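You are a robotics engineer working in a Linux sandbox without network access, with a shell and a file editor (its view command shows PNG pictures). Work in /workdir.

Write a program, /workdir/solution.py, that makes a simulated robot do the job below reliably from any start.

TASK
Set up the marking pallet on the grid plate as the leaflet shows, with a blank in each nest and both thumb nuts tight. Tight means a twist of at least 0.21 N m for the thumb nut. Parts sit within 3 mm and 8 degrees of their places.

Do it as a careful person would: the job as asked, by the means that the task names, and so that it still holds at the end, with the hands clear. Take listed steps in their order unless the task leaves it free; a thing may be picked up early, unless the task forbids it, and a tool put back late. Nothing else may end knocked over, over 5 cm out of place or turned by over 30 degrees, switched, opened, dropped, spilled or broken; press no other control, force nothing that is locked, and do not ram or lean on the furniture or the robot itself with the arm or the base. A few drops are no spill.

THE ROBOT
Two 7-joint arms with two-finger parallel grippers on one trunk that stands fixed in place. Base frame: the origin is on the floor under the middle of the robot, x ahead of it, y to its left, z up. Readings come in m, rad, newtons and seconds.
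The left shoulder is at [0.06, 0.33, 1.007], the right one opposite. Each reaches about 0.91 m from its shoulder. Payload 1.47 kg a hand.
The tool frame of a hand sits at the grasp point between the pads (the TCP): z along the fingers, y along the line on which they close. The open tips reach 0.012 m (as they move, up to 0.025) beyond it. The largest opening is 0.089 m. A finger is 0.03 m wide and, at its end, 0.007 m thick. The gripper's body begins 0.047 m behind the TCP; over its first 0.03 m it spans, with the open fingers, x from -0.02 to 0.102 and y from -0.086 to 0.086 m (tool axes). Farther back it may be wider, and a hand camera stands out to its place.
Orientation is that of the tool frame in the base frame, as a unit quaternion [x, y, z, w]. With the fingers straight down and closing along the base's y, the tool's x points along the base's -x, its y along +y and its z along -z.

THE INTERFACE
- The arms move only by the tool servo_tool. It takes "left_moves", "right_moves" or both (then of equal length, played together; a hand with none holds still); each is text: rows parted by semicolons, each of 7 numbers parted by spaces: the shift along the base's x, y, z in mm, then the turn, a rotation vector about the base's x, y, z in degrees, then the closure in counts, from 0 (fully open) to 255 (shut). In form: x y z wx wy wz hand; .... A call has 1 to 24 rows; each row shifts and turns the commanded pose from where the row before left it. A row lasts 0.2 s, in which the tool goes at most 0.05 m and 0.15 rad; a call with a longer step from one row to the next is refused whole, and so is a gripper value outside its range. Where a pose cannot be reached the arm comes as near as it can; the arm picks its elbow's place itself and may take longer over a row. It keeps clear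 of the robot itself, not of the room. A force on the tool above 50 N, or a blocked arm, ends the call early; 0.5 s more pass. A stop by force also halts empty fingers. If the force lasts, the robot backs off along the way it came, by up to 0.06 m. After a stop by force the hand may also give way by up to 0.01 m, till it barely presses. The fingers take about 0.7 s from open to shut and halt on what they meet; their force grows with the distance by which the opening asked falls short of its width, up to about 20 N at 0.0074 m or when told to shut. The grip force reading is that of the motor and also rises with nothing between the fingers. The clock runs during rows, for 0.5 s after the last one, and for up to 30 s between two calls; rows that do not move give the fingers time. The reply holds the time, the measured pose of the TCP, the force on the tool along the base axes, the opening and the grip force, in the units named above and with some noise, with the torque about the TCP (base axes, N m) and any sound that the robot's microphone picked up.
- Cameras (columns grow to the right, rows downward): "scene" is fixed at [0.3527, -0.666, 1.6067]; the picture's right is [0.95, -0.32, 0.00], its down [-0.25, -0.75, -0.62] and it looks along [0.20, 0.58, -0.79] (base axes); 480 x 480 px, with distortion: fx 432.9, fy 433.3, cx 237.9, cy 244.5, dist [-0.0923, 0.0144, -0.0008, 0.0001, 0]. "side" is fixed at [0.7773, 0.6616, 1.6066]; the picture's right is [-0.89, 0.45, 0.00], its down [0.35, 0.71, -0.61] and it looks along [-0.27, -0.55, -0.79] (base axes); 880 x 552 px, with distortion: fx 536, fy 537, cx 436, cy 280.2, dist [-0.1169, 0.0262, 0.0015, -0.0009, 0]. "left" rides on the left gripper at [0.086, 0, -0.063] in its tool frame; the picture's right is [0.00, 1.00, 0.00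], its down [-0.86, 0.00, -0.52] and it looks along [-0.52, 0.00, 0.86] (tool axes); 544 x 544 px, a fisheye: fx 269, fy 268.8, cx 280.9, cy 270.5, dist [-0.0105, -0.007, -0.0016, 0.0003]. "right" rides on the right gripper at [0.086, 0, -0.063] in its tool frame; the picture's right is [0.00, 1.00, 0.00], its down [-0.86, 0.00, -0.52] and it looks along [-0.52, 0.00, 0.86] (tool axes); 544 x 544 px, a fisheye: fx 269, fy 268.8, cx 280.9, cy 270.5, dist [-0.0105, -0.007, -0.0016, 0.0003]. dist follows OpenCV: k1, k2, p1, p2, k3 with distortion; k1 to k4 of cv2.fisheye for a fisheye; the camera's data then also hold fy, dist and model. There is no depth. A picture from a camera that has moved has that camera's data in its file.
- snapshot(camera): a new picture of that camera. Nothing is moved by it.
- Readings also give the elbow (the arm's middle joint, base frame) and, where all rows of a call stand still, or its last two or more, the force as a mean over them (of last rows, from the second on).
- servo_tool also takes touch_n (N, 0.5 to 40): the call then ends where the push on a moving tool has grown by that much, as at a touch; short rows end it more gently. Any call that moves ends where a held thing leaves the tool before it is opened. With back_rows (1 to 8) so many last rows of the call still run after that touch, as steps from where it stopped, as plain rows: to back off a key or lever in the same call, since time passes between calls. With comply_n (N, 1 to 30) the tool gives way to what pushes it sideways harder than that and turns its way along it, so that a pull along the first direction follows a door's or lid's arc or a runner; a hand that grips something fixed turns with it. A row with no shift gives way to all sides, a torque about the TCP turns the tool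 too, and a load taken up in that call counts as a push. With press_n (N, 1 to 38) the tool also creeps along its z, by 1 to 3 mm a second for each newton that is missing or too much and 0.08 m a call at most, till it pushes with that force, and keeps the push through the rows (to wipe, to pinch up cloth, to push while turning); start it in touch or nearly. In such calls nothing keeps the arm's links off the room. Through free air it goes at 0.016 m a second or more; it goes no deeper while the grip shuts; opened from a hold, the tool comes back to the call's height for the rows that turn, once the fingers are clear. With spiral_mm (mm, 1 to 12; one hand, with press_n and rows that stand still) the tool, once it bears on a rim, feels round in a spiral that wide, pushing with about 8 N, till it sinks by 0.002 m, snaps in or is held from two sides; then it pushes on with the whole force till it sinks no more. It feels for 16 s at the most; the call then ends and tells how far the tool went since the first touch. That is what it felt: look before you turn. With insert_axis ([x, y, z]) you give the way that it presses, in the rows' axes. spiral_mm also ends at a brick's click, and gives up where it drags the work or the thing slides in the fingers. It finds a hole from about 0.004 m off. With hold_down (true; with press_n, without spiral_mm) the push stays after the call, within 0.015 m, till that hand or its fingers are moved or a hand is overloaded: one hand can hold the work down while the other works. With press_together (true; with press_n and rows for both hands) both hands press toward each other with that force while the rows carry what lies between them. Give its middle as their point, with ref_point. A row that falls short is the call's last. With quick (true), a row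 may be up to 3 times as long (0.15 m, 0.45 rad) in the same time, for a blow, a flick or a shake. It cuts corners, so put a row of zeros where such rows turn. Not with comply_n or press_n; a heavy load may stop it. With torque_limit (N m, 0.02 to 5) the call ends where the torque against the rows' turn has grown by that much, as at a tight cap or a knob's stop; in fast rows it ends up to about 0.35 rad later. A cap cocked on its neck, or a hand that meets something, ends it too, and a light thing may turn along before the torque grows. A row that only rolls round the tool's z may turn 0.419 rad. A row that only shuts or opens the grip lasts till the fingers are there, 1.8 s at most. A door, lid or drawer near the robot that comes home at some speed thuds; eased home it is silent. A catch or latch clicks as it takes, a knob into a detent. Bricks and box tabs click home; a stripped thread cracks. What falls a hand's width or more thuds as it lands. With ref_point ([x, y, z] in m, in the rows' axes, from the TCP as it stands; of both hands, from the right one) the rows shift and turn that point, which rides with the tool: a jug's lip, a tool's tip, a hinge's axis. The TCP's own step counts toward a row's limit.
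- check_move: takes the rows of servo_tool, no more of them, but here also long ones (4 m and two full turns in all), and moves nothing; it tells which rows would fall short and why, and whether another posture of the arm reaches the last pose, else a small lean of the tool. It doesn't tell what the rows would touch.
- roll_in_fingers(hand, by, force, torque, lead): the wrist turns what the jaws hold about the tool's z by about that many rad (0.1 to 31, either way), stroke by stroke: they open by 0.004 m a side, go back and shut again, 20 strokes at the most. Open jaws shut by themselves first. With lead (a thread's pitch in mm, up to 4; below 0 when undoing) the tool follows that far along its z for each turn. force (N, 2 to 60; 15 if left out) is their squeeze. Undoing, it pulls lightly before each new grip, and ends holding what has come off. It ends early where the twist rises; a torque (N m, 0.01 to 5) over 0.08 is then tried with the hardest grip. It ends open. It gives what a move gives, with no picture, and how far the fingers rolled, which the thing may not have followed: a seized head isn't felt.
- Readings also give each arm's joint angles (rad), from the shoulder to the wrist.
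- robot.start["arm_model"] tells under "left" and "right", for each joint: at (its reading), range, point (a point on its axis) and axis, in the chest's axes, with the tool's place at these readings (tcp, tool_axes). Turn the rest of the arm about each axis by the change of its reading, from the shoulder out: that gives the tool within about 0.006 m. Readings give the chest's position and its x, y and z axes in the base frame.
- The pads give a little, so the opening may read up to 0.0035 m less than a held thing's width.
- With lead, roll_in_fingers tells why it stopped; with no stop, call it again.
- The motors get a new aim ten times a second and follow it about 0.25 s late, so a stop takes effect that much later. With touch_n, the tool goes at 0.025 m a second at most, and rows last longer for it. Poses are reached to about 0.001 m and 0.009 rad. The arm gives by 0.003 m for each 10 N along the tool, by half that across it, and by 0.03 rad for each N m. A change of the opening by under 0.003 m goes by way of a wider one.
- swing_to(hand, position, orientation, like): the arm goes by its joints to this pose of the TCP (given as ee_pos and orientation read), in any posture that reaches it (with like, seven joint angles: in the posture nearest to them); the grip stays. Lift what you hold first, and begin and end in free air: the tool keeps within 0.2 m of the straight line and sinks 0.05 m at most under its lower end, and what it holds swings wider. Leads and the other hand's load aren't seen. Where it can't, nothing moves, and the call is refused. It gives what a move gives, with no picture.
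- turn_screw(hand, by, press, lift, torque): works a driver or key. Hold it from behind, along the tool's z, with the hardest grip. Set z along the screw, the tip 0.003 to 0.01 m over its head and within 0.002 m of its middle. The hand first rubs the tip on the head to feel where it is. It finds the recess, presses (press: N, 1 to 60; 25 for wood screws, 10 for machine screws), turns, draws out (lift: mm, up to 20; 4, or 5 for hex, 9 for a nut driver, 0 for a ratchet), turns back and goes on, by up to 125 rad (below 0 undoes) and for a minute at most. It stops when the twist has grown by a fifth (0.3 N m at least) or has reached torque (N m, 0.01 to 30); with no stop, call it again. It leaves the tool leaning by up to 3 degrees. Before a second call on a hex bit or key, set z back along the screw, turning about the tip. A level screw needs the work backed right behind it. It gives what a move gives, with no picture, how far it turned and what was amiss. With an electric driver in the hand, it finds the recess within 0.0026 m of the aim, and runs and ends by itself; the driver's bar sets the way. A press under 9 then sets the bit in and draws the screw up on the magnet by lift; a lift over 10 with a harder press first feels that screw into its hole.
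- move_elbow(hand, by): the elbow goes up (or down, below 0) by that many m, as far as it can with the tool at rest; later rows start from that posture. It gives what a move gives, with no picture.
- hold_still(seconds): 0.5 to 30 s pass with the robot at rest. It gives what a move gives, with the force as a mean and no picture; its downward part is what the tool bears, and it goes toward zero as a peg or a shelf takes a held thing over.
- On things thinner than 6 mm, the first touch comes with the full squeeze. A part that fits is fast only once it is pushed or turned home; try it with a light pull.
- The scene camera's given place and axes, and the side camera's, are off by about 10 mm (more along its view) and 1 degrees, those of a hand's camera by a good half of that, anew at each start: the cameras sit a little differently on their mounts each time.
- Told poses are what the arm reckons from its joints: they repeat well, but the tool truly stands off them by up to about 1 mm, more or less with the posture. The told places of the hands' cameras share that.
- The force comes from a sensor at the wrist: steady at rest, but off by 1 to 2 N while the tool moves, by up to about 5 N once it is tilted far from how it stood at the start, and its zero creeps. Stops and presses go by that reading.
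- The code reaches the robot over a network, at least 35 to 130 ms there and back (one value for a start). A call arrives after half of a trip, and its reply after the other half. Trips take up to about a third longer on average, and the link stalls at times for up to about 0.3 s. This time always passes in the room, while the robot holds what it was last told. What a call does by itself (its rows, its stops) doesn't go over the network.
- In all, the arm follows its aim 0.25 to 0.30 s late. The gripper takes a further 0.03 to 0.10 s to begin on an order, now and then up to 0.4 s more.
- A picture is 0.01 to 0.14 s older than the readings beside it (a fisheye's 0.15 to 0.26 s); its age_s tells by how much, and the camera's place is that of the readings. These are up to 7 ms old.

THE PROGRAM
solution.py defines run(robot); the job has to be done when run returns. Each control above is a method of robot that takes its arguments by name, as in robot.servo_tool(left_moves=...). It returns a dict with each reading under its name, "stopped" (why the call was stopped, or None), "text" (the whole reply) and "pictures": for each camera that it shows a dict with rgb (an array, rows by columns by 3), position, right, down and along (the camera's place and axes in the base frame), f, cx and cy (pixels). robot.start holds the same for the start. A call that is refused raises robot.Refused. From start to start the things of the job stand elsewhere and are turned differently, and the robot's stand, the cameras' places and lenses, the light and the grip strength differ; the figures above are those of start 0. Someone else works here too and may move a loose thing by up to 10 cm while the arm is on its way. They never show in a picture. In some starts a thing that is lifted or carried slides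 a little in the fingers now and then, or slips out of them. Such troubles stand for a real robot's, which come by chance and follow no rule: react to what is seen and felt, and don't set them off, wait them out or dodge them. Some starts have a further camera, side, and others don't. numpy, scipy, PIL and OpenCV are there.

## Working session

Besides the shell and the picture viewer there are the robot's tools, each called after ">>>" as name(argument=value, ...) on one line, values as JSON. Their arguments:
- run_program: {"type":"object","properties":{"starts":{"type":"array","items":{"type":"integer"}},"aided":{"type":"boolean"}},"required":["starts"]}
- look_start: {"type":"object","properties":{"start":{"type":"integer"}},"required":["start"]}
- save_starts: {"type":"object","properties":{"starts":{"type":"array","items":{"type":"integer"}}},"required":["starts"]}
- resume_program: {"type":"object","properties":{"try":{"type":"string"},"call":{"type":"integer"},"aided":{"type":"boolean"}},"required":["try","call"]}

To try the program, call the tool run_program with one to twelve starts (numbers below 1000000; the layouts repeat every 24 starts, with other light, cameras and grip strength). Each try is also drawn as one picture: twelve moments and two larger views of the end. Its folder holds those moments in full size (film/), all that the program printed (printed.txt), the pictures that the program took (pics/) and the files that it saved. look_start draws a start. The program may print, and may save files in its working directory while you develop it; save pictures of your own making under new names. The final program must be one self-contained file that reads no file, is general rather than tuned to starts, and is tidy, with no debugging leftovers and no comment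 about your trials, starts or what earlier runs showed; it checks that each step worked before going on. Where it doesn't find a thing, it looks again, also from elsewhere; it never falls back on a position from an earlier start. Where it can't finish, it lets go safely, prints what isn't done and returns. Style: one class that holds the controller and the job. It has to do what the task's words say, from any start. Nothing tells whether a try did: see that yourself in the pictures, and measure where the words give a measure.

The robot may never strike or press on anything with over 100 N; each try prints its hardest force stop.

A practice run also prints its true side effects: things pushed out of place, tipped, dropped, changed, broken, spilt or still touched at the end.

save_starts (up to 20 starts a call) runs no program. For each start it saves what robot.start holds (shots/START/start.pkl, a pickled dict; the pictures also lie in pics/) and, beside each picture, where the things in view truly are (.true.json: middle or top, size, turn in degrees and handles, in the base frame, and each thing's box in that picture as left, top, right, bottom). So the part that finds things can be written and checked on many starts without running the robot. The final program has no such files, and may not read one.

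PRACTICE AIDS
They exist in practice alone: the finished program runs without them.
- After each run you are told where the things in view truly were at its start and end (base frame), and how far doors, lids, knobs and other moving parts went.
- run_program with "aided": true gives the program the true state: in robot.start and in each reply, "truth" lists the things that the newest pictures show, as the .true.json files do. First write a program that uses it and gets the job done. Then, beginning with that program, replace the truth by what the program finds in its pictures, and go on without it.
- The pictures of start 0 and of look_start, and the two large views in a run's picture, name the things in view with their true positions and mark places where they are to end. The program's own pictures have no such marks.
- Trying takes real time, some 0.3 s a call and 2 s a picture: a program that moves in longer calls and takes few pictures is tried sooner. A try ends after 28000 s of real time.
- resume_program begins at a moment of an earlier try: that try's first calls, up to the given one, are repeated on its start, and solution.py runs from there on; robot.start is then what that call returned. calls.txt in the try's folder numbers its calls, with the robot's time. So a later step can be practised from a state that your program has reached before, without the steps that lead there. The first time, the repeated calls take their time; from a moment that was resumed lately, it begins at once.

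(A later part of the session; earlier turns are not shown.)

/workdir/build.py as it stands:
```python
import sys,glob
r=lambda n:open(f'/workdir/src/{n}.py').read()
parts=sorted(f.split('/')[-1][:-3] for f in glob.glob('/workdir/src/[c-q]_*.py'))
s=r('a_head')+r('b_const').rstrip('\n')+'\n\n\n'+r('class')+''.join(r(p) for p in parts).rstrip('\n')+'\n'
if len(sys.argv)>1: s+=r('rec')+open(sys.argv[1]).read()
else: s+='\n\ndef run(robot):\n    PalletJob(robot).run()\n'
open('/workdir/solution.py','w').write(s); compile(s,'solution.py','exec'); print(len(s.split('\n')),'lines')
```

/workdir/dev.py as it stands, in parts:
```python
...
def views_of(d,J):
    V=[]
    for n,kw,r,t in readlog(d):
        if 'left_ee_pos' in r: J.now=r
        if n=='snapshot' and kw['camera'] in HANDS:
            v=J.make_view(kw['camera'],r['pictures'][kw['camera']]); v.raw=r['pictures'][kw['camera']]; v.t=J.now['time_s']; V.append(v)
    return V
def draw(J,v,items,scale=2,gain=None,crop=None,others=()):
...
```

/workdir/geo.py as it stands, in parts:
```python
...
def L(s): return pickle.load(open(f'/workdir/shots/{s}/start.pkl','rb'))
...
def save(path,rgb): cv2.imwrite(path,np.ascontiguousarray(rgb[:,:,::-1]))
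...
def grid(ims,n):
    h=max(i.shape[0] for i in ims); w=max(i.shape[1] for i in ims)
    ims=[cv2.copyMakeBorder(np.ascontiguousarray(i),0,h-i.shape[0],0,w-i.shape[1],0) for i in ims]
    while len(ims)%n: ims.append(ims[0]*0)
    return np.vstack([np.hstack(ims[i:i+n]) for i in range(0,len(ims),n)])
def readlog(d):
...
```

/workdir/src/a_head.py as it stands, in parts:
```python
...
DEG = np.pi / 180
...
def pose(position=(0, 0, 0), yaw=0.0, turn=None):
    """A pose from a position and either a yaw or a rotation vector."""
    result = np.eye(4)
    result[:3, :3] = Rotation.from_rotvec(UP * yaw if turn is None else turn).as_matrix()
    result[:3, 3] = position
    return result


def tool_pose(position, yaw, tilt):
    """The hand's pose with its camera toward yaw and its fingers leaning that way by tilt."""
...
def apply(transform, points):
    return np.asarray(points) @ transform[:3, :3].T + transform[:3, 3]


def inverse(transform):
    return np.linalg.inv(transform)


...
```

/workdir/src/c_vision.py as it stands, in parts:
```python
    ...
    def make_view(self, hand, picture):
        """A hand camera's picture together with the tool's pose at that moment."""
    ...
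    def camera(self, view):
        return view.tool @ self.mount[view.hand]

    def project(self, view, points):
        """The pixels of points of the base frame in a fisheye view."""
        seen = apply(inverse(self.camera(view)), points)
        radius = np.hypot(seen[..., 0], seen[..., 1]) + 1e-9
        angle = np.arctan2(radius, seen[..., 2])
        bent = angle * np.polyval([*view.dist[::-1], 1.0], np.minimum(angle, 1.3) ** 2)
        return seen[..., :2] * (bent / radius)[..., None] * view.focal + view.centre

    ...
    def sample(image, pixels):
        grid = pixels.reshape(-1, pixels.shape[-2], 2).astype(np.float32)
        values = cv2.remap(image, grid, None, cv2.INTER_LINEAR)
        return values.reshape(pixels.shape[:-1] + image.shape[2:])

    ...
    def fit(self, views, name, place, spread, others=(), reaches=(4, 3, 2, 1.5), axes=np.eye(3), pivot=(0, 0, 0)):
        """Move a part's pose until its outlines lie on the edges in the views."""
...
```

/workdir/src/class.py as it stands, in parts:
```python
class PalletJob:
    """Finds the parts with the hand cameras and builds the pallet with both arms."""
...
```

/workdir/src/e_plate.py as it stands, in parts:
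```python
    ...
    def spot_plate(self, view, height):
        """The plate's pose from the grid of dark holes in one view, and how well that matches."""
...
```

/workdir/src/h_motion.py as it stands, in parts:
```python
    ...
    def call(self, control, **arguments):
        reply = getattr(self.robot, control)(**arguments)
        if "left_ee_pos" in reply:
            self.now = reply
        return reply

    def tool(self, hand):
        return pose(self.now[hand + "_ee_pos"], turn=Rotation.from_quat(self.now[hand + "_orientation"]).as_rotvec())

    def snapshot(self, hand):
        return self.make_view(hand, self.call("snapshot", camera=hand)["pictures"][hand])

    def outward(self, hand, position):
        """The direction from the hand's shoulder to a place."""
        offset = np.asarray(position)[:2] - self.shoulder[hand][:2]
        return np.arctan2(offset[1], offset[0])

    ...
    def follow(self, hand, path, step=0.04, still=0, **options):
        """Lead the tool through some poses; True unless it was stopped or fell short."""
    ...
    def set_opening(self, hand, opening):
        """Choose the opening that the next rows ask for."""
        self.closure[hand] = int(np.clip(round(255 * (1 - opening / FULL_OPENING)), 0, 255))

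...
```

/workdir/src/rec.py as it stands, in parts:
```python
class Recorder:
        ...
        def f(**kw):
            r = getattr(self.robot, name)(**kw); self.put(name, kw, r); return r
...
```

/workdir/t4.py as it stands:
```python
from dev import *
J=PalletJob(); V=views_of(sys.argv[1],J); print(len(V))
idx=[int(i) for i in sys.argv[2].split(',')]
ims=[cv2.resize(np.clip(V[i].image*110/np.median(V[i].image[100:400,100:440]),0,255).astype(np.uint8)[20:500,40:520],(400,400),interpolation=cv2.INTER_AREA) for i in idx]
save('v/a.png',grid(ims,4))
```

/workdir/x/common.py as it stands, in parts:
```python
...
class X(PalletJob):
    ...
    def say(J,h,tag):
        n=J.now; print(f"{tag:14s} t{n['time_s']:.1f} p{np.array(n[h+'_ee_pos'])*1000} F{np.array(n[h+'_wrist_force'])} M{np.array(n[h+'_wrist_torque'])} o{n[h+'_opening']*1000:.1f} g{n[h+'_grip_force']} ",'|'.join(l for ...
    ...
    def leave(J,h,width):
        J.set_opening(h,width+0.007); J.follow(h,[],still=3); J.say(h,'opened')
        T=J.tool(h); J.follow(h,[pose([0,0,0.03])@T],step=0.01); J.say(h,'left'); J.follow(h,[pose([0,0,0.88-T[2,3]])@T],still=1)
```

>>> resume_program(try="009_start3", call=299)

```text
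start 3: the program ran to its end; ended at 593 s after 70 calls; force stops 0; side effects: none; picture: runs/011_start3/film.png
truly, at the start (base frame, m): grid plate middle [0.524, 0.05, 0.771], turned 116.0 degrees; locating pin middle [0.459, -0.208, 0.755], turned 26.0 degrees; locating pin middle [0.297, -0.132, 0.755], turned 36.0 degrees; locating pin middle [0.274, -0.204, 0.755], turned -158.0 degrees; locating pin middle [0.641, -0.149, 0.755], turned 10.0 degrees; locating pin middle [0.432, -0.254, 0.755], turned -134.0 degrees; locating pin middle [0.293, -0.017, 0.755], turned -54.0 degrees; camera target middle [0.513, -0.275, 0.753], turned -26.0 degrees; camera target middle [0.278, -0.059, 0.753], turned -49.0 degrees; round nest middle [0.588, 0.359, 0.747], turned 58.0 degrees; cylinder cap middle [0.304, 0.393, 0.75], turned -68.0 degrees; oblong nest middle [0.493, 0.502, 0.747], turned 113.0 degrees; spool cover middle [0.719, 0.389, 0.75], turned -156.0 degrees; hexagon nest middle [0.387, 0.471, 0.747], turned 9.0 degrees; gland blank middle [0.477, 0.368, 0.75], turned 152.0 degrees; marking mask middle [0.351, 0.053, 0.749], turned -93.0 degrees
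truly, at the end (base frame, m): grid plate middle [0.523, 0.049, 0.771], turned 115.0 degrees; locating pin middle [0.592, -0.002, 0.761], turned 47.0 degrees; locating pin middle [0.519, -0.036, 0.761], turned 34.0 degrees; locating pin middle [0.56, 0.066, 0.761], turned -150.0 degrees; locating pin middle [0.487, 0.032, 0.761], turned 30.0 degrees; locating pin middle [0.527, 0.134, 0.761], turned -105.0 degrees; locating pin middle [0.455, 0.099, 0.761], turned -71.0 degrees; camera target middle [0.541, -0.081, 0.76], turned -8.0 degrees; camera target middle [0.506, 0.179, 0.76], turned -75.0 degrees; round nest middle [0.555, -0.018, 0.767], turned 115.0 degrees; cylinder cap middle [0.555, -0.019, 0.777], turned -58.0 degrees; oblong nest middle [0.524, 0.049, 0.767], turned 115.0 degrees; spool cover middle [0.524, 0.049, 0.777], turned -65.0 degrees; hexagon nest middle [0.491, 0.116, 0.767], turned -64.0 degrees; gland blank middle [0.49, 0.116, 0.777], turned 176.0 degrees; marking mask middle [0.524, 0.049, 0.796], turned 115.0 degrees
] M[-0.01  0.06  0.01] o27.9 g19.8  
regrip         t519.1 p[577.4 -63.4 821.6] F[0.2 0.  0. ] M[0.01 0.04 0.02] o27.9 g19.8  
turn 19.7      t521.7 p[577.7 -63.2 821.2] F[-0.6 -0.8  2.5] M[0.01 0.01 0.03] o27.5 g19.6  
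regrip         t526.1 p[577.1 -63.1 820.1] F[-1.3 -1.1  0.1] M[0.01 0.06 0.01] o27.3 g20.1  
turn 22.7      t528.7 p[577.7 -63.5 819.5] F[-0.5 -0.6  0. ] M[-0.04  0.03  0.03] o27.3 g19.3  
regrip         t533.0 p[577.3 -63.2 819.8] F[ 0.  -0.6  0.9] M[0.04 0.09 0.03] o27.5 g19.6  
turn 25.7      t535.6 p[577.8 -63.4 819.1] F[ 0.  -0.9  1.9] M[ 0.07 -0.05  0.03] o27.5 g20.3  
regrip         t540.1 p[577.5 -63.4 818.5] F[-0.7 -0.5 -0.3] M[0.01 0.05 0.01] o27.9 g19.8  
turn 28.2      t542.8 p[577.3 -63.1 818. ] F[-0.2 -0.5 -0.1] M[ 0.02 -0.01 -0.04] o27.9 g19.4  stopped in row 9 (right hand): the torque grew by the amount asked; the commanded pose is now the measured one
more -0.559    t543.9 p[577.3 -63.1 818. ] F[ 0.  -0.4 -0.3] M[0.03 0.01 0.04] o27.9 g20.2  
more -0.597    t544.9 p[577.3 -63.1 818. ] F[-0.1 -0.1 -0.1] M[0.03 0.01 0.04] o27.9 g19.7  
more -0.637    t546.0 p[577.3 -63.1 818. ] F[-0.4  0.1  0. ] M[ 0.01 -0.01  0.05] o27.9 g20.5  
more -0.681    t547.0 p[577.3 -63.1 818. ] F[-0.1 -0.4 -0.1] M[0.05 0.   0.02] o27.9 g19.6  
more -0.718    t548.0 p[577.4 -63.1 818. ] F[ 0.3 -0.1 -0.1] M[-0.02  0.05  0.05] o27.9 g19.5  
more -0.760    t549.1 p[577.4 -63.1 818. ] F[ 0.2 -0.6 -0.5] M[0.06 0.02 0.04] o27.9 g19.5  
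more -0.797    t550.1 p[577.4 -63.1 817.9] F[-0.4 -0.4 -0.4] M[ 0.06 -0.05  0.04] o27.9 g19.8  
more -0.838    t551.2 p[577.4 -63.1 817.9] F[ 0.5 -0.8 -0.4] M[0.1  0.07 0.06] o27.9 g20.0  
more -0.875    t552.2 p[577.4 -63.1 817.9] F[ 0.  -0.2 -0.1] M[ 0.   -0.05  0.09] o27.9 g19.1  
more -0.920    t553.2 p[577.4 -63.1 817.9] F[ 0.1 -0.5 -0.3] M[0.05 0.   0.07] o27.9 g20.3  
more -0.954    t554.3 p[577.4 -63.1 817.9] F[ 0.2 -0.3 -0.3] M[0.03 0.01 0.08] o27.9 g19.6  
more -0.999    t555.3 p[577.4 -63.  817.9] F[-0.2 -0.6  0.4] M[0.1  0.06 0.09] o27.9 g20.5  
more -1.036    t556.4 p[577.4 -63.  817.9] F[-0.1 -0.2 -0.4] M[ 0.03 -0.01  0.08] o27.9 g20.2  
more -1.075    t557.4 p[577.4 -63.  817.9] F[-0.1 -0.1  0.1] M[-0.01 -0.05  0.1 ] o27.9 g20.1  
still          t560.0 p[577.4 -63.  817.9] F[ 0.1 -0.8  0. ] M[0.1  0.01 0.06] o27.9 g20.2  
opened         t561.5 p[577.3 -63.1 817.8] F[-0.1 -0.4  0. ] M[ 0.05 -0.01  0.  ] o35.2 g0.0  
left           t562.9 p[577.4 -63.8 848.5] F[-0.5  0.  -0.6] M[-0.01 -0.07  0.01] o35.2 g0.1
```

```bash
cd /workdir; head -14 runs/011_start3/printed.txt | cut -c1-120; tail -3 runs/011_start3/printed.txt | cut -c1-200; cat runs/011_start3/calls.txt | tail -24 | tr '\n' ';'; python3 - <<'E'
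from geo import *
s=L(3); m=s['arm_model']['right']
for k,v in m.items():
    print(k, v if not isinstance(v,np.ndarray) else np.round(v.astype(float),3).tolist())
E
python3 t4.py runs/011_start3 1,2,3,4,5,0
```

```text
turn 1.7       t479.3 p[577.6 -62.1 826.7] F[-0.5  1.7 -0.8] M[ 0.08  0.04 -0.01] o27.3 g20.2  
regrip         t483.8 p[577.9 -63.4 826.7] F[ 0.5 -0.2 -0.3] M[ 0.02 -0.03  0.02] o27.9 g20.0  
turn 4.7       t486.4 p[577.8 -62.7 825.8] F[-0.6 -0.9 -0.2] M[ 0.07 -0.07  0.02] o27.9 g19.7  
regrip         t490.7 p[577.7 -63.4 825.9] F[ 0.6  0.1 -0.1] M[ 0.   -0.03  0.04] o27.9 g20.0  
turn 7.7       t493.4 p[577.5 -62.6 825.2] F[-0.8 -0.6  2.3] M[0.   0.03 0.  ] o27.9 g19.8  
regrip         t497.7 p[577.4 -62.9 824.1] F[ 0.1  0.  -0.1] M[ 0.02 -0.06  0.01] o27.5 g19.8  
turn 10.7      t500.7 p[577.8 -63.1 823.5] F[ 0.2 -0.6 -0.2] M[0.01 0.05 0.03] o27.3 g19.8  
regrip         t505.0 p[577.3 -63.  823.9] F[ 1.1 -0.3 -0.2] M[0.02 0.05 0.04] o27.5 g19.8  
turn 13.7      t507.7 p[577.8 -63.4 823.2] F[ 0.  -1.2  2.3] M[0.04 0.06 0.  ] o27.5 g19.6  
regrip         t512.1 p[577.7 -63.3 822.7] F[ 0.9 -0.2 -0.1] M[0.05 0.04 0.02] o27.9 g20.3  
turn 16.7      t514.8 p[577.9 -63.3 822.1] F[ 0.3 -0.4 -0.3] M[-0.01  0.06  0.01] o27.9 g19.8  
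regrip         t519.1 p[577.4 -63.4 821.6] F[0.2 0.  0. ] M[0.01 0.04 0.02] o27.9 g19.8  
turn 19.7      t521.7 p[577.7 -63.2 821.2] F[-0.6 -0.8  2.5] M[0.01 0.01 0.03] o27.5 g19.6  
regrip         t526.1 p[577.1 -63.1 820.1] F[-1.3 -1.1  0.1] M[0.01 0.06 0.01] o27.3 g20.1  
still          t560.0 p[577.4 -63.  817.9] F[ 0.1 -0.8  0. ] M[0.1  0.01 0.06] o27.9 g20.2  
opened         t561.5 p[577.3 -63.1 817.8] F[-0.1 -0.4  0. ] M[ 0.05 -0.01  0.  ] o35.2 g0.0  
left           t562.9 p[577.4 -63.8 848.5] F[-0.5  0.  -0.6] M[-0.01 -0.07  0.01] o35.2 g0.1  
346 553.2 s servo_tool;347 554.3 s servo_tool;348 555.3 s servo_tool;349 556.4 s servo_tool;350 557.4 s servo_tool;351 560.0 s hold_still;352 561.5 s servo_tool;353 562.9 s servo_tool;354 564.0 s servo_tool;355 564.1 s snapshot;356 567.0 s servo_tool;357 569.6 s servo_tool;358 573.5 s servo_tool;359 575.7 s servo_tool;360 575.8 s snapshot;361 579.7 s servo_tool;362 579.9 s snapshot;363 585.4 s servo_tool;364 586.8 s servo_tool;365 586.9 s snapshot;366 590.8 s servo_tool;367 590.9 s snapshot;368 592.6 s servo_tool;369 592.7 s snapshot;at [1.41773, -0.50091, -0.86062, 2.16421, -0.38362, 1.33622, -2.42705]
range [[-3.05433, 3.05433], [-2.02458, 2.05949], [-3.05433, 3.05433], [-0.05236, 3.15905], [-3.05433, 3.05433], [-1.65806, 3.10669], [-3.05433, 3.05433]]
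point [[0.06, -0.33, 0.0], [0.06, -0.33, 0.0], [0.0385, -0.469, 0.257], [0.0825, -0.4454, 0.2734], [0.3656, -0.2379, 0.2643], [0.3656, -0.2379, 0.2643], [0.4231, -0.1879, 0.1674]]
axis [[0.0, 0.0, 1.0], [-0.9883, 0.1525, 0.0], [-0.0732, -0.4746, 0.8772], [-0.543, 0.7567, 0.3641], [0.7345, 0.6381, -0.2309], [-0.6559, 0.7549, -0.0001], [0.0012, 0.001, -1.0]]
slides [False, False, False, False, False, False, False]
tcp [0.4232, -0.1878, 0.0176]
tool_axes [[-1.0, -0.0008, -0.0012], [-0.0008, 1.0, 0.001], [0.0012, 0.001, -1.0]]
6
```

View /workdir/v/a.png

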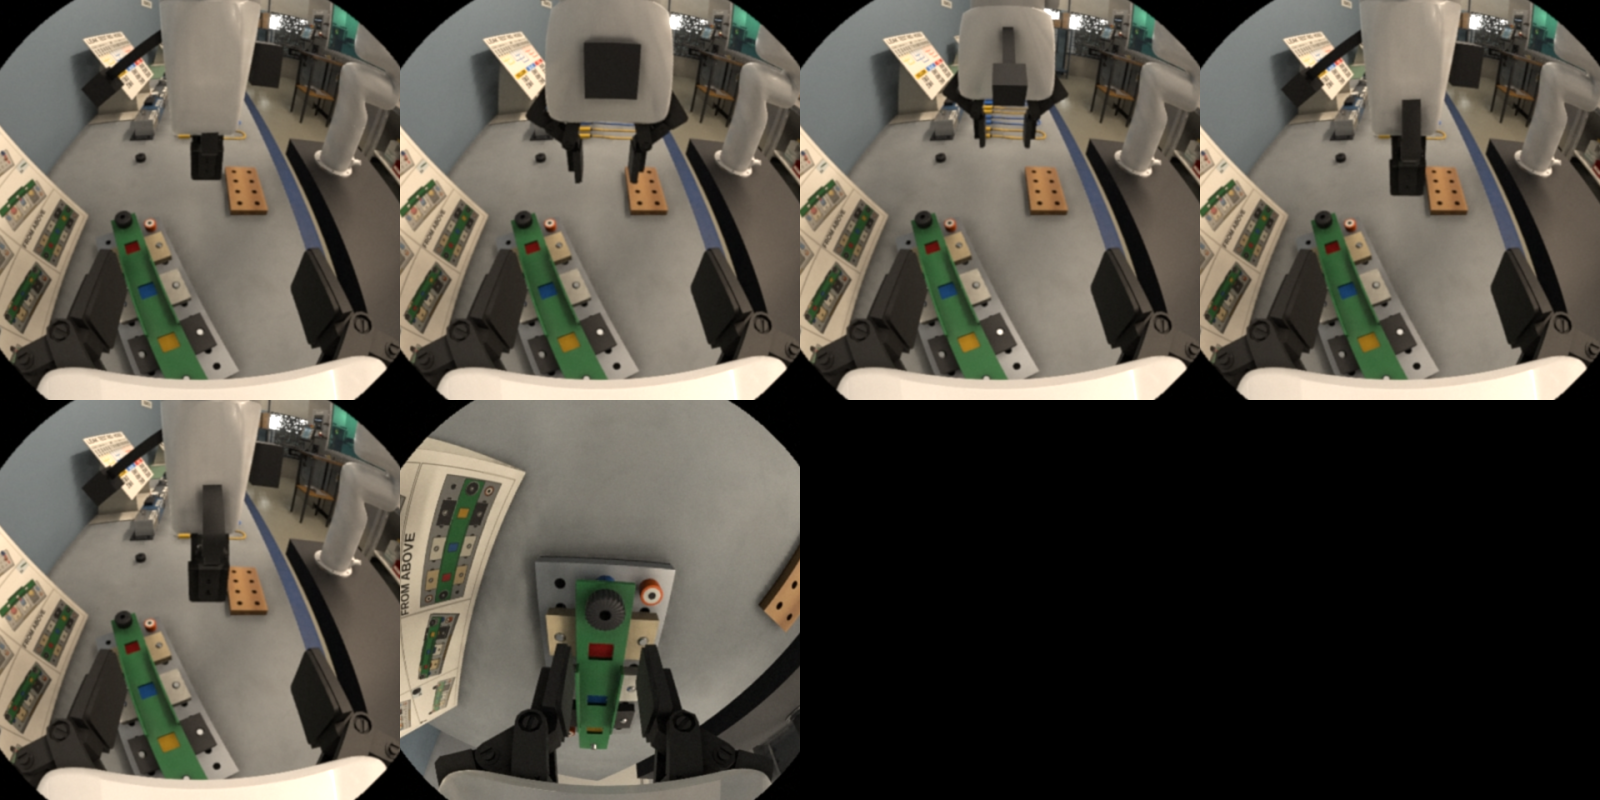

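```bash
cd /workdir
cat x/common.py > x/e5.py; cat >> x/e5.py <<'E'
def run(robot):
    J=X(Recorder(robot)); h='right'
    T=J.tool(h); c=T[:3,3].copy(); yaw=J.outward(h,c)
    def at(a,z): return tool_pose([c[0],c[1],z],a,0)
    J.set_opening(h,0.036); J.follow(h,[],still=1); J.follow(h,[at(yaw,0.8205),at(yaw+1.5,0.8205)],still=1)
    J.closure[h]=255; J.follow(h,[],still=1); J.say(h,'regrip')
    for k in range(24):
        J.call('servo_tool',right_moves=f'0 0 -0.01 0 0 -4 255; 0 0 -0.01 0 0 -4 255; 0 0 0 0 0 0 255; 0 0 0 0 0 0 255'); J.say(h,f'more {np.arctan2(J.tool(h)[1,0],J.tool(h)[0,0]):.3f}')
        if J.now[h+'_wrist_torque'][2]>0.5: break
    J.call('hold_still',seconds=2); J.say(h,'still')
    J.leave(h,0.028); J.snapshot(h)
E
python3 build.py x/e5.py
cat > t5.py <<'E'
from dev import *
import pickle
J=PalletJob(); J.mount,P=pickle.load(open('runs/007_start3/cal.pkl','rb'))
ims=[]
for n,kw,r,t in readlog('runs/011_start3'):
    if 'left_ee_pos' in r: J.now=r
    if n=='snapshot' and kw['camera']=='left':
        v=J.make_view('left',r['pictures']['left']); R=pose(J.now['right_ee_pos'],turn=Rotation.from_quat(J.now['right_orientation']).as_rotvec())
        eye=apply(inverse(R),J.camera(v)[:3,3]); print(eye*1000,J.now['right_opening'])
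        ax=0 if abs(eye[1])>abs(eye[0]) else 1; res=0.0005
        a,z=np.meshgrid(np.arange(-.11,.12,res),np.arange(-.19,.04,res)); p=np.zeros(a.shape+(3,)); p[...,ax]=a; p[...,2]=z
        if ax==1: p[...,0]=np.sign(eye[0])*0.015
        im=np.clip(255*(J.sample(v.image,J.project(v,apply(R,p)))/200)**.6,0,255).astype(np.uint8)
        for u in np.arange(-.1,.12,.02): im[::4,int(round((u+.11)/res))]=(255,255,0) if abs(u)>1e-6 else (255,0,0)
        for u in np.arange(-.18,.04,.02): im[int(round((u+.19)/res)),::4]=(255,255,0) if abs(u)>1e-6 else (255,0,0)
        ims.append(im)
save('v/a.png',grid([ims[0],ims[1],ims[2]],3))
E
python3 t5.py
```

```text
522 lines
[   6.43 -187.72 -124.11] 0.0
[-187.37   -5.64 -125.27] 0.0493
[ 257.79    5.8  -124.18] 0.0493
[   6.95 -187.01 -125.6 ] 0.0493
[   7.6 -188.5 -122.9] 0.0889
```

View /workdir/v/a.png

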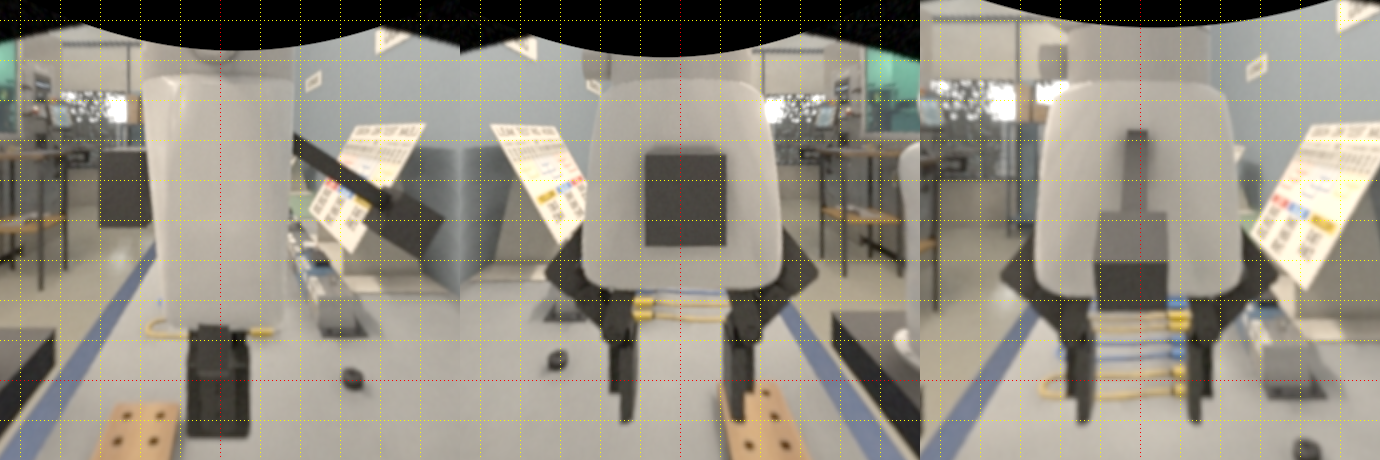

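>>> resume_program(try="011_start3", call=351)

```text
start 3: the program ran to its end; ended at 611 s after 32 calls; force stops 0; side effects: none; picture: runs/012_start3/film.png
truly, at the start (base frame, m): grid plate middle [0.524, 0.05, 0.771], turned 116.0 degrees; locating pin middle [0.459, -0.208, 0.755], turned 26.0 degrees; locating pin middle [0.297, -0.132, 0.755], turned 36.0 degrees; locating pin middle [0.274, -0.204, 0.755], turned -158.0 degrees; locating pin middle [0.641, -0.149, 0.755], turned 10.0 degrees; locating pin middle [0.432, -0.254, 0.755], turned -134.0 degrees; locating pin middle [0.293, -0.017, 0.755], turned -54.0 degrees; camera target middle [0.513, -0.275, 0.753], turned -26.0 degrees; camera target middle [0.278, -0.059, 0.753], turned -49.0 degrees; round nest middle [0.588, 0.359, 0.747], turned 58.0 degrees; cylinder cap middle [0.304, 0.393, 0.75], turned -68.0 degrees; oblong nest middle [0.493, 0.502, 0.747], turned 113.0 degrees; spool cover middle [0.719, 0.389, 0.75], turned -156.0 degrees; hexagon nest middle [0.387, 0.471, 0.747], turned 9.0 degrees; gland blank middle [0.477, 0.368, 0.75], turned 152.0 degrees; marking mask middle [0.351, 0.053, 0.749], turned -93.0 degrees
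truly, at the end (base frame, m): grid plate middle [0.523, 0.049, 0.771], turned 115.0 degrees; locating pin middle [0.592, -0.002, 0.761], turned 47.0 degrees; locating pin middle [0.519, -0.036, 0.761], turned 34.0 degrees; locating pin middle [0.56, 0.066, 0.761], turned -150.0 degrees; locating pin middle [0.527, 0.134, 0.761], turned -105.0 degrees; camera target middle [0.54, -0.081, 0.76], turned -8.0 degrees; camera target middle [0.506, 0.179, 0.76], turned -75.0 degrees; round nest middle [0.555, -0.019, 0.767], turned 115.0 degrees; cylinder cap middle [0.555, -0.019, 0.777], turned -58.0 degrees; oblong nest middle [0.524, 0.049, 0.767], turned 115.0 degrees; spool cover middle [0.524, 0.049, 0.777], turned -65.0 degrees; hexagon nest middle [0.491, 0.116, 0.767], turned -64.0 degrees; gland blank middle [0.49, 0.116, 0.777], turned 176.0 degrees; marking mask middle [0.524, 0.049, 0.796], turned 115.0 degrees; mask spacer middle [0.47, 0.162, 0.774], turned 41.0 degrees; mask spacer middle [0.577, -0.064, 0.774], turned 15.0 degrees
-0.01 -0.03  0.01] o27.9 g20.2  
more 1.702     t570.4 p[577.5 -63.4 820.1] F[ 0.  -0.5 -0.3] M[0.05 0.   0.  ] o27.9 g20.3  
more 1.562     t571.9 p[577.5 -63.4 820.1] F[-0.1  0.2 -0.1] M[ 0.01  0.01 -0.02] o27.9 g19.4  
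more 1.418     t573.3 p[577.5 -63.4 820. ] F[ 0.  -0.8 -0.2] M[ 0.08 -0.01  0.03] o27.9 g20.6  
more 1.283     t574.8 p[577.5 -63.4 820. ] F[-0.2 -0.2  0. ] M[ 0.02 -0.02 -0.01] o27.9 g19.9  
more 1.141     t576.2 p[577.5 -63.4 820. ] F[-0.2  0.1 -0.3] M[ 0.   -0.01  0.  ] o27.9 g20.2  
more 1.002     t577.6 p[577.5 -63.3 819.9] F[ 1.   0.1 -0.1] M[ 0.   -0.03 -0.01] o27.9 g19.6  
more 0.858     t579.1 p[577.5 -63.3 819.9] F[-0.3 -0.2 -0.2] M[ 0.   -0.04  0.  ] o27.9 g19.7  
more 0.724     t580.5 p[577.5 -63.3 819.9] F[ 0.  -0.4 -0.3] M[ 0.03 -0.01  0.02] o27.9 g20.1  
more 0.580     t582.1 p[577.5 -63.3 819.9] F[-0.3 -0.2  0. ] M[ 0.04 -0.05  0.  ] o27.9 g19.6  
more 0.446     t583.6 p[577.5 -63.3 819.8] F[ 0.4 -0.3 -0.3] M[0.02 0.05 0.01] o27.9 g19.8  
more 0.303     t585.8 p[577.5 -63.3 819.8] F[ 0.5 -0.2 -0.2] M[ 0.04 -0.01 -0.01] o27.9 g19.8  
more 0.166     t588.0 p[577.5 -63.3 819.8] F[ 0.6  0.  -0.3] M[ 0.01 -0.01  0.01] o27.9 g19.6  
more 0.026     t589.5 p[577.3 -63.3 819.8] F[ 1.   0.1 -3.5] M[ 0.01 -0.01  0.  ] o27.9 g19.1  
more -0.116    t590.9 p[577.4 -63.3 819.8] F[ 0.3  0.2 -3.2] M[0.02 0.05 0.  ] o27.9 g19.9  
more -0.255    t592.3 p[577.4 -63.4 819.8] F[ 0.2  0.2 -3.3] M[ 0.03 -0.06 -0.01] o27.9 g20.2  
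more -0.392    t593.8 p[577.4 -63.4 819.8] F[-0.4 -0.3 -3.2] M[ 0.07 -0.04 -0.02] o27.9 g19.9  
more -0.534    t595.2 p[577.3 -63.3 819.8] F[-0.5 -0.4 -2.8] M[ 0.03 -0.1   0.02] o27.9 g19.9  
more -0.673    t596.6 p[577.4 -63.3 819.7] F[ 0.1  0.6 -3.3] M[0. 0. 0.] o27.9 g19.6  
more -0.810    t598.1 p[577.4 -63.3 819.7] F[ 0.4 -0.1 -3.8] M[ 0.04 -0.03  0.  ] o27.9 g19.4  
more -0.951    t599.5 p[577.4 -63.4 819.7] F[ 0.3 -0.2 -3.6] M[ 0.08 -0.12  0.  ] o27.9 g20.0  
more -1.092    t601.0 p[577.4 -63.4 819.7] F[-0.4  0.3 -3.4] M[-0.03 -0.06  0.03] o27.9 g20.0  
more -1.234    t602.4 p[577.3 -63.3 819.7] F[ 0.4 -0.2 -3.4] M[0.01 0.01 0.  ] o27.9 g19.8  
more -1.365    t603.9 p[577.3 -63.4 819.7] F[ 1.   0.  -4.5] M[ 0.07 -0.11 -0.01] o27.9 g19.7  
still          t606.5 p[577.3 -63.4 819.7] F[ 0.5 -0.1 -4.2] M[ 0.06  0.   -0.01] o27.9 g20.3  
opened         t608.7 p[577.2 -63.5 820.3] F[ 0.1 -0.5 -0.1] M[0.06 0.01 0.  ] o34.8 g0.0  
left           t610.1 p[577.5 -63.4 850.7] F[ 0.1 -0.6 -0.1] M[0.08 0.01 0.  ] o35.2 g0.2
```

```bash
cd /workdir; cat > t6.py <<'E'
from dev import *
import pickle
J=PalletJob(); J.mount,P=pickle.load(open('runs/007_start3/cal.pkl','rb'))
P=pose([.5235,.049,.76],115.5*DEG); ims=[]
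for d,i in (('010',0),('010',1),('010',3),('011',0),('012',0)):
    v=views_of(f'runs/{d}_start3',J)[i]
    best=max((J.fit([v],'nut',P@pose([-.125,0,z]),[.0005,.0005,.003,0,0,0]) for z in (.032,.035,.038,.041)),key=lambda f:f.support)
    print(d,i,v.tool[2,3],(inverse(P)@best.pose)[:3,3]*1000,round(best.support,2))
    ims.append(draw(J,v,[('nut',P@pose([-.125,0,.033]))],scale=3,crop=320))
save('v/a.png',grid(ims,5))
E
python3 t6.py; head -3 runs/012_start3/printed.txt | cut -c1-120
```

```text
010 0 0.8232 [-124.57    0.43   39.09] 0.85
010 1 0.8206 [-124.62    0.62   36.25] 0.82
010 3 0.8199 [-125.81    0.09   34.84] 0.89
011 0 0.88 [-125.33   -0.21   36.41] 0.89
012 0 0.8799 [-124.88   -0.09   35.32] 0.93
regrip         t567.5 p[577.5 -63.4 820.1] F[-1.2 -0.8  0.2] M[0.   0.05 0.01] o27.9 g19.9  
more 1.839     t569.0 p[577.5 -63.4 820.1] F[-0.4 -0.1 -0.1] M[-0.01 -0.03  0.01] o27.9 g20.2  
more 1.702     t570.4 p[577.5 -63.4 820.1] F[ 0.  -0.5 -0.3] M[0.05 0.   0.  ] o27.9 g20.3  
```

View /workdir/v/a.png

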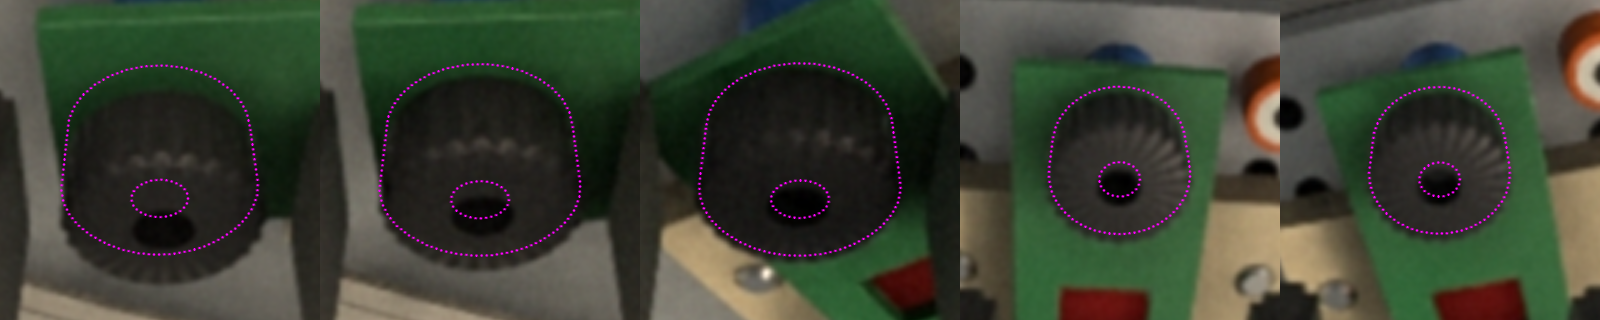

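```bash
cd /workdir
tail -1 runs/012_start3/calls.txt; sed -i 's/0.8205/0.8215/g; s/range(24)/range(44)/; s/-4 255/-3 255/g; s/; 0 0 0 0 0 0 255; 0 0 0 0 0 0 255//' x/e5.py; python3 build.py x/e5.py
```

```text
383 611.4 s snapshot
522 lines
```

>>> resume_program(try="012_start3", call=383)

```text
start 3: the program ran to its end; ended at 674 s after 53 calls; force stops 0; side effects: none; picture: runs/013_start3/film.png
truly, at the start (base frame, m): grid plate middle [0.524, 0.05, 0.771], turned 116.0 degrees; locating pin middle [0.459, -0.208, 0.755], turned 26.0 degrees; locating pin middle [0.297, -0.132, 0.755], turned 36.0 degrees; locating pin middle [0.274, -0.204, 0.755], turned -158.0 degrees; locating pin middle [0.641, -0.149, 0.755], turned 10.0 degrees; locating pin middle [0.432, -0.254, 0.755], turned -134.0 degrees; locating pin middle [0.293, -0.017, 0.755], turned -54.0 degrees; camera target middle [0.513, -0.275, 0.753], turned -26.0 degrees; camera target middle [0.278, -0.059, 0.753], turned -49.0 degrees; round nest middle [0.588, 0.359, 0.747], turned 58.0 degrees; cylinder cap middle [0.304, 0.393, 0.75], turned -68.0 degrees; oblong nest middle [0.493, 0.502, 0.747], turned 113.0 degrees; spool cover middle [0.719, 0.389, 0.75], turned -156.0 degrees; hexagon nest middle [0.387, 0.471, 0.747], turned 9.0 degrees; gland blank middle [0.477, 0.368, 0.75], turned 152.0 degrees; marking mask middle [0.351, 0.053, 0.749], turned -93.0 degrees
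truly, at the end (base frame, m): grid plate middle [0.523, 0.049, 0.771], turned 115.0 degrees; locating pin middle [0.591, -0.002, 0.761], turned 47.0 degrees; locating pin middle [0.519, -0.036, 0.761], turned 34.0 degrees; locating pin middle [0.487, 0.032, 0.761], turned 30.0 degrees; locating pin middle [0.455, 0.099, 0.761], turned -71.0 degrees; camera target middle [0.54, -0.081, 0.76], turned -8.0 degrees; camera target middle [0.506, 0.179, 0.76], turned -75.0 degrees; round nest middle [0.555, -0.019, 0.767], turned 115.0 degrees; cylinder cap middle [0.555, -0.019, 0.777], turned -58.0 degrees; oblong nest middle [0.524, 0.049, 0.767], turned 115.0 degrees; spool cover middle [0.524, 0.049, 0.777], turned -65.0 degrees; hexagon nest middle [0.491, 0.116, 0.767], turned -64.0 degrees; gland blank middle [0.49, 0.116, 0.777], turned 176.0 degrees; marking mask middle [0.524, 0.049, 0.796], turned 115.0 degrees; mask spacer middle [0.47, 0.162, 0.774], turned 41.0 degrees; mask spacer middle [0.577, -0.064, 0.774], turned 15.0 degrees
.03 0.02] o27.5 g20.2  
more -0.321    t642.8 p[577.6 -63.4 820.5] F[ 1.5 -2.1 -0.3] M[ 0.1  -0.12  0.03] o27.5 g19.6  
more -0.429    t643.8 p[577.6 -63.4 820.5] F[ 1.5 -2.1  0. ] M[-0.03 -0.11  0.04] o27.5 g20.0  
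more -0.532    t644.9 p[577.5 -63.5 820.5] F[ 0.9 -2.9  0.3] M[ 0.05 -0.11  0.02] o27.5 g19.8  
more -0.633    t645.9 p[577.5 -63.5 820.5] F[ 3.  -2.1 -0.6] M[ 0.03 -0.05  0.04] o27.5 g19.4  
more -0.745    t647.0 p[577.5 -63.6 820.5] F[ 2.2 -2.8 -0.3] M[0.   0.01 0.01] o27.5 g20.7  
more -0.849    t648.0 p[577.4 -63.6 820.5] F[ 0.3 -2.8 -0.2] M[0.   0.01 0.03] o27.5 g20.1  
more -0.950    t649.0 p[577.3 -63.5 820.4] F[ 1.6 -2.7  0. ] M[ 0.03 -0.19  0.03] o27.5 g20.2  
more -1.059    t650.1 p[577.3 -63.5 820.4] F[ 2.  -2.4  0. ] M[-0.01 -0.03  0.03] o27.5 g20.2  
more -1.158    t651.1 p[577.2 -63.5 820.4] F[ 0.2 -3.1 -0.1] M[-0.02 -0.04  0.04] o27.5 g20.1  
more -1.273    t652.1 p[577.2 -63.5 820.4] F[ 1.7 -2.3 -0.3] M[0.   0.02 0.02] o27.3 g20.1  
more -1.374    t653.2 p[577.  -63.6 820.2] F[ 2.4 -2.7 -0.1] M[-0.04 -0.07  0.03] o27.3 g19.7  
more -1.476    t654.2 p[577.1 -63.5 820.3] F[ 1.6 -3.  -0.1] M[ 0.02 -0.13  0.04] o27.3 g20.0  
more -1.582    t655.3 p[577.  -63.5 820.3] F[ 0.9 -3.6  0.2] M[0.05 0.01 0.02] o27.3 g19.8  
more -1.684    t656.3 p[577.  -63.5 820.2] F[ 2.8 -2.7 -0.1] M[0.04 0.11 0.03] o27.3 g19.6  
more -1.786    t657.3 p[577.  -63.5 820.2] F[ 0.9 -3.2  0.1] M[ 0.   -0.06  0.02] o27.3 g19.2  
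more -1.895    t658.4 p[576.9 -63.6 820.2] F[ 0.4 -2.1 -0.1] M[-0.05 -0.16  0.03] o27.3 g20.1  
more -1.998    t659.4 p[576.9 -63.6 820.1] F[ 0.4 -1.6 -0.1] M[-0.05 -0.03  0.03] o27.3 g19.9  
more -2.102    t660.5 p[576.9 -63.5 820.1] F[ 0.2 -1.6  0.3] M[ 0.12  0.11 -0.02] o27.3 g19.8  
more -2.208    t662.3 p[576.9 -63.5 820.1] F[ 1.5  0.4 -3.6] M[-0.02 -0.1   0.02] o27.3 g19.7  
more -2.314    t663.3 p[576.9 -63.5 820.1] F[ 0.7 -0.6 -3.9] M[ 0.06  0.03 -0.02] o27.3 g19.5  
more -2.416    t664.3 p[576.9 -63.5 820. ] F[-0.2 -0.5 -3.6] M[0.03 0.01 0.04] o27.3 g19.9  
more -2.526    t665.4 p[576.8 -63.5 820. ] F[ 0.   0.3 -3.5] M[ 0.01 -0.05  0.03] o27.3 g20.0  
more -2.626    t666.4 p[576.8 -63.5 820. ] F[-0.2  0.1 -4. ] M[ 0.05 -0.07  0.03] o27.3 g20.2  
still          t669.0 p[576.8 -63.5 820. ] F[-0.4 -0.1 -3.9] M[ 0.08 -0.06  0.01] o27.3 g19.5  
opened         t671.5 p[576.9 -63.7 821.3] F[-0.1 -0.4  0. ] M[ 0.05 -0.02  0.01] o34.3 g0.0  
left           t672.9 p[576.5 -63.4 851.6] F[-0.2 -0.3 -0.2] M[ 0.02 -0.02  0.  ] o34.3 g0.2
```

```bash
cd /workdir && tail -1 runs/013_start3/calls.txt; sed -i "s/('012',0))/('012',0),('013',0))/; s/grid(ims,5)/grid(ims,6)/" t6.py; python3 t6.py; cat x/common.py > x/e5.py; cat >> x/e5.py <<'E'
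def run(robot):
    J=X(Recorder(robot)); h='right'
    c=[.5776,-.0634]; yaw=J.outward(h,c)
    def at(a,z): return tool_pose([c[0],c[1],z],a,0)
    for stroke in range(5):
        J.set_opening(h,0.036); J.follow(h,[],still=1); J.follow(h,[at(yaw,0.8215),at(yaw+1.5,0.8215)],still=1)
        J.closure[h]=255; J.follow(h,[],still=1); out=[]
        for k in range(20):
            J.call('servo_tool',right_moves=f'0 0 -0.01 0 0 -4.5 255; 0 0 -0.01 0 0 -4.5 255'); n=J.now
            out.append(f"{n[h+'_wrist_torque'][2]:.2f}/{n[h+'_wrist_force'][2]:.0f}")
            if n[h+'_wrist_torque'][2]>0.45: break
        print(*out); J.call('hold_still',seconds=1); J.say(h,'still')
        if n[h+'_wrist_torque'][2]>0.45: break
    J.leave(h,0.028); J.snapshot(h)
E
python3 build.py x/e5.py
```

```text
436 674.1 s snapshot
010 0 0.8232 [-124.57    0.43   39.09] 0.85
010 1 0.8206 [-124.62    0.62   36.25] 0.82
010 3 0.8199 [-125.81    0.09   34.84] 0.89
011 0 0.88 [-125.33   -0.21   36.41] 0.89
012 0 0.8799 [-124.88   -0.09   35.32] 0.93
013 0 0.8797 [-124.69    0.4    34.61] 0.95
525 lines
```

>>> resume_program(try="013_start3", call=436)

```text
start 3: the program ran to its end; ended at 834 s after 125 calls; force stops 0; side effects: none; picture: runs/014_start3/film.png
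truly, at the start (base frame, m): grid plate middle [0.524, 0.05, 0.771], turned 116.0 degrees; locating pin middle [0.459, -0.208, 0.755], turned 26.0 degrees; locating pin middle [0.297, -0.132, 0.755], turned 36.0 degrees; locating pin middle [0.274, -0.204, 0.755], turned -158.0 degrees; locating pin middle [0.641, -0.149, 0.755], turned 10.0 degrees; locating pin middle [0.432, -0.254, 0.755], turned -134.0 degrees; locating pin middle [0.293, -0.017, 0.755], turned -54.0 degrees; camera target middle [0.513, -0.275, 0.753], turned -26.0 degrees; camera target middle [0.278, -0.059, 0.753], turned -49.0 degrees; round nest middle [0.588, 0.359, 0.747], turned 58.0 degrees; cylinder cap middle [0.304, 0.393, 0.75], turned -68.0 degrees; oblong nest middle [0.493, 0.502, 0.747], turned 113.0 degrees; spool cover middle [0.719, 0.389, 0.75], turned -156.0 degrees; hexagon nest middle [0.387, 0.471, 0.747], turned 9.0 degrees; gland blank middle [0.477, 0.368, 0.75], turned 152.0 degrees; marking mask middle [0.351, 0.053, 0.749], turned -93.0 degrees
truly, at the end (base frame, m): grid plate middle [0.523, 0.049, 0.771], turned 115.0 degrees; locating pin middle [0.591, -0.002, 0.761], turned 47.0 degrees; locating pin middle [0.519, -0.036, 0.761], turned 34.0 degrees; locating pin middle [0.527, 0.134, 0.761], turned -106.0 degrees; locating pin middle [0.455, 0.099, 0.761], turned -71.0 degrees; camera target middle [0.54, -0.081, 0.76], turned -8.0 degrees; camera target middle [0.506, 0.179, 0.76], turned -75.0 degrees; round nest middle [0.555, -0.019, 0.767], turned 115.0 degrees; cylinder cap middle [0.555, -0.019, 0.777], turned -58.0 degrees; oblong nest middle [0.524, 0.049, 0.767], turned 115.0 degrees; spool cover middle [0.524, 0.049, 0.777], turned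 -65.0 degrees; hexagon nest middle [0.491, 0.116, 0.767], turned -64.0 degrees; gland blank middle [0.49, 0.116, 0.777], turned 176.0 degrees; marking mask middle [0.524, 0.049, 0.796], turned 115.0 degrees; mask spacer middle [0.47, 0.162, 0.774], turned 41.0 degrees; mask spacer middle [0.576, -0.064, 0.774], turned 15.0 degrees
0.01/0 0.01/-0 0.04/-0 -0.04/0 0.06/-0 0.10/-0 0.19/-0 0.06/0 0.23/0 0.21/-0 0.07/1 0.09/0 0.24/-0 0.19/0 0.09/-0 0.17/-0 0.22/-0 0.15/0 0.09/-0 0.29/-0
still          t708.9 p[577.  -63.3 822.7] F[ 0.3 -1.1 -0.4] M[-0.02 -0.13  0.17] o27.3 g20.5  
0.22/1 0.13/-0 0.19/-0 0.26/0 0.14/0 0.02/0 0.26/-0 0.11/-0 0.08/0 0.36/-0 0.22/-0 0.11/-0 0.17/0 0.25/0 0.12/0 0.07/0 0.29/0 0.20/1 0.11/1 0.28/1
still          t739.2 p[577.1 -63.7 820.9] F[-5.6 -2.7  2.2] M[-0.04 -0.02  0.21] o27.3 g19.9  
0.21/-0 0.15/-1 0.01/-0 0.22/-0 0.14/0 0.04/0 0.29/0 0.18/0 0.09/0 0.30/0 0.24/-0 0.16/-0 -0.03/0 0.25/1 0.17/-0 0.09/-0 0.31/-0 0.23/-0 0.10/1 0.15/1
still          t769.5 p[577.6 -64.  821.3] F[ 1.8 -2.5  0.1] M[ 0.   -0.09  0.08] o26.8 g19.9  
0.25/0 0.16/0 -0.02/-0 0.24/0 0.18/0 0.05/0 0.29/0 0.21/-0 0.09/0 0.19/0 0.23/-0 0.11/0 0.05/-0 0.23/0 0.17/0 0.04/0 0.32/1 0.18/0 0.10/1 0.19/1
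still          t799.6 p[577.3 -63.8 821.3] F[ 1.3 -0.9  0.2] M[0.04 0.11 0.09] o27.3 g20.0  
0.23/0 0.16/0 0.00/0 0.21/0 0.19/0 0.12/0 0.25/0 0.17/0 0.11/0 0.10/0 0.25/-0 0.13/0 0.06/-0 0.20/1 0.18/-0 0.09/-0 0.22/1 0.20/1 0.08/0 0.01/0
still          t829.5 p[576.9 -63.4 821.1] F[-3.9 -0.5  1.2] M[-0.07  0.09  0.  ] o27.3 g19.7  
opened         t831.0 p[577.2 -63.4 821.2] F[ 0.  -0.7  0.3] M[ 0.1  -0.01  0.  ] o34.3 g0.1  
left           t832.4 p[577.5 -63.4 851.8] F[ 0.2 -0.3  0.2] M[0.04 0.03 0.  ] o34.3 g0.1
```

```bash
cd /workdir
cat > t7.py <<'E'
from dev import *
ims=[]
for s in (1,5,8,11):
    J=PalletJob(); V=views_of(f'runs/007_start{s}',J)
    n=[int(J.spot_plate(v,0.76)[1]) for v in V]; print(s,n)
    v=V[8+int(np.argmin(n[8:]))]
    ims.append(cv2.resize(np.clip(v.image,0,255).astype(np.uint8),(380,380),interpolation=cv2.INTER_AREA))
save('v/a.png',grid(ims,4))
E
python3 t7.py
```

```text
1 [5, 3, 3, 5, 31, 21, 19, 14, 31, 31, 30, 30, 4, 5, 4, 5]
5 [30, 29, 14, 10, 23, 29, 0, 2, 3, 4, 3, 3, 31, 31, 31, 31]
8 [4, 30, 7, 4, 10, 30, 8, 2, 31, 31, 31, 31, 3, 16, 3, 4]
11 [4, 29, 3, 5, 24, 27, 19, 13, 31, 30, 31, 30, 3, 29, 3, 4]
```

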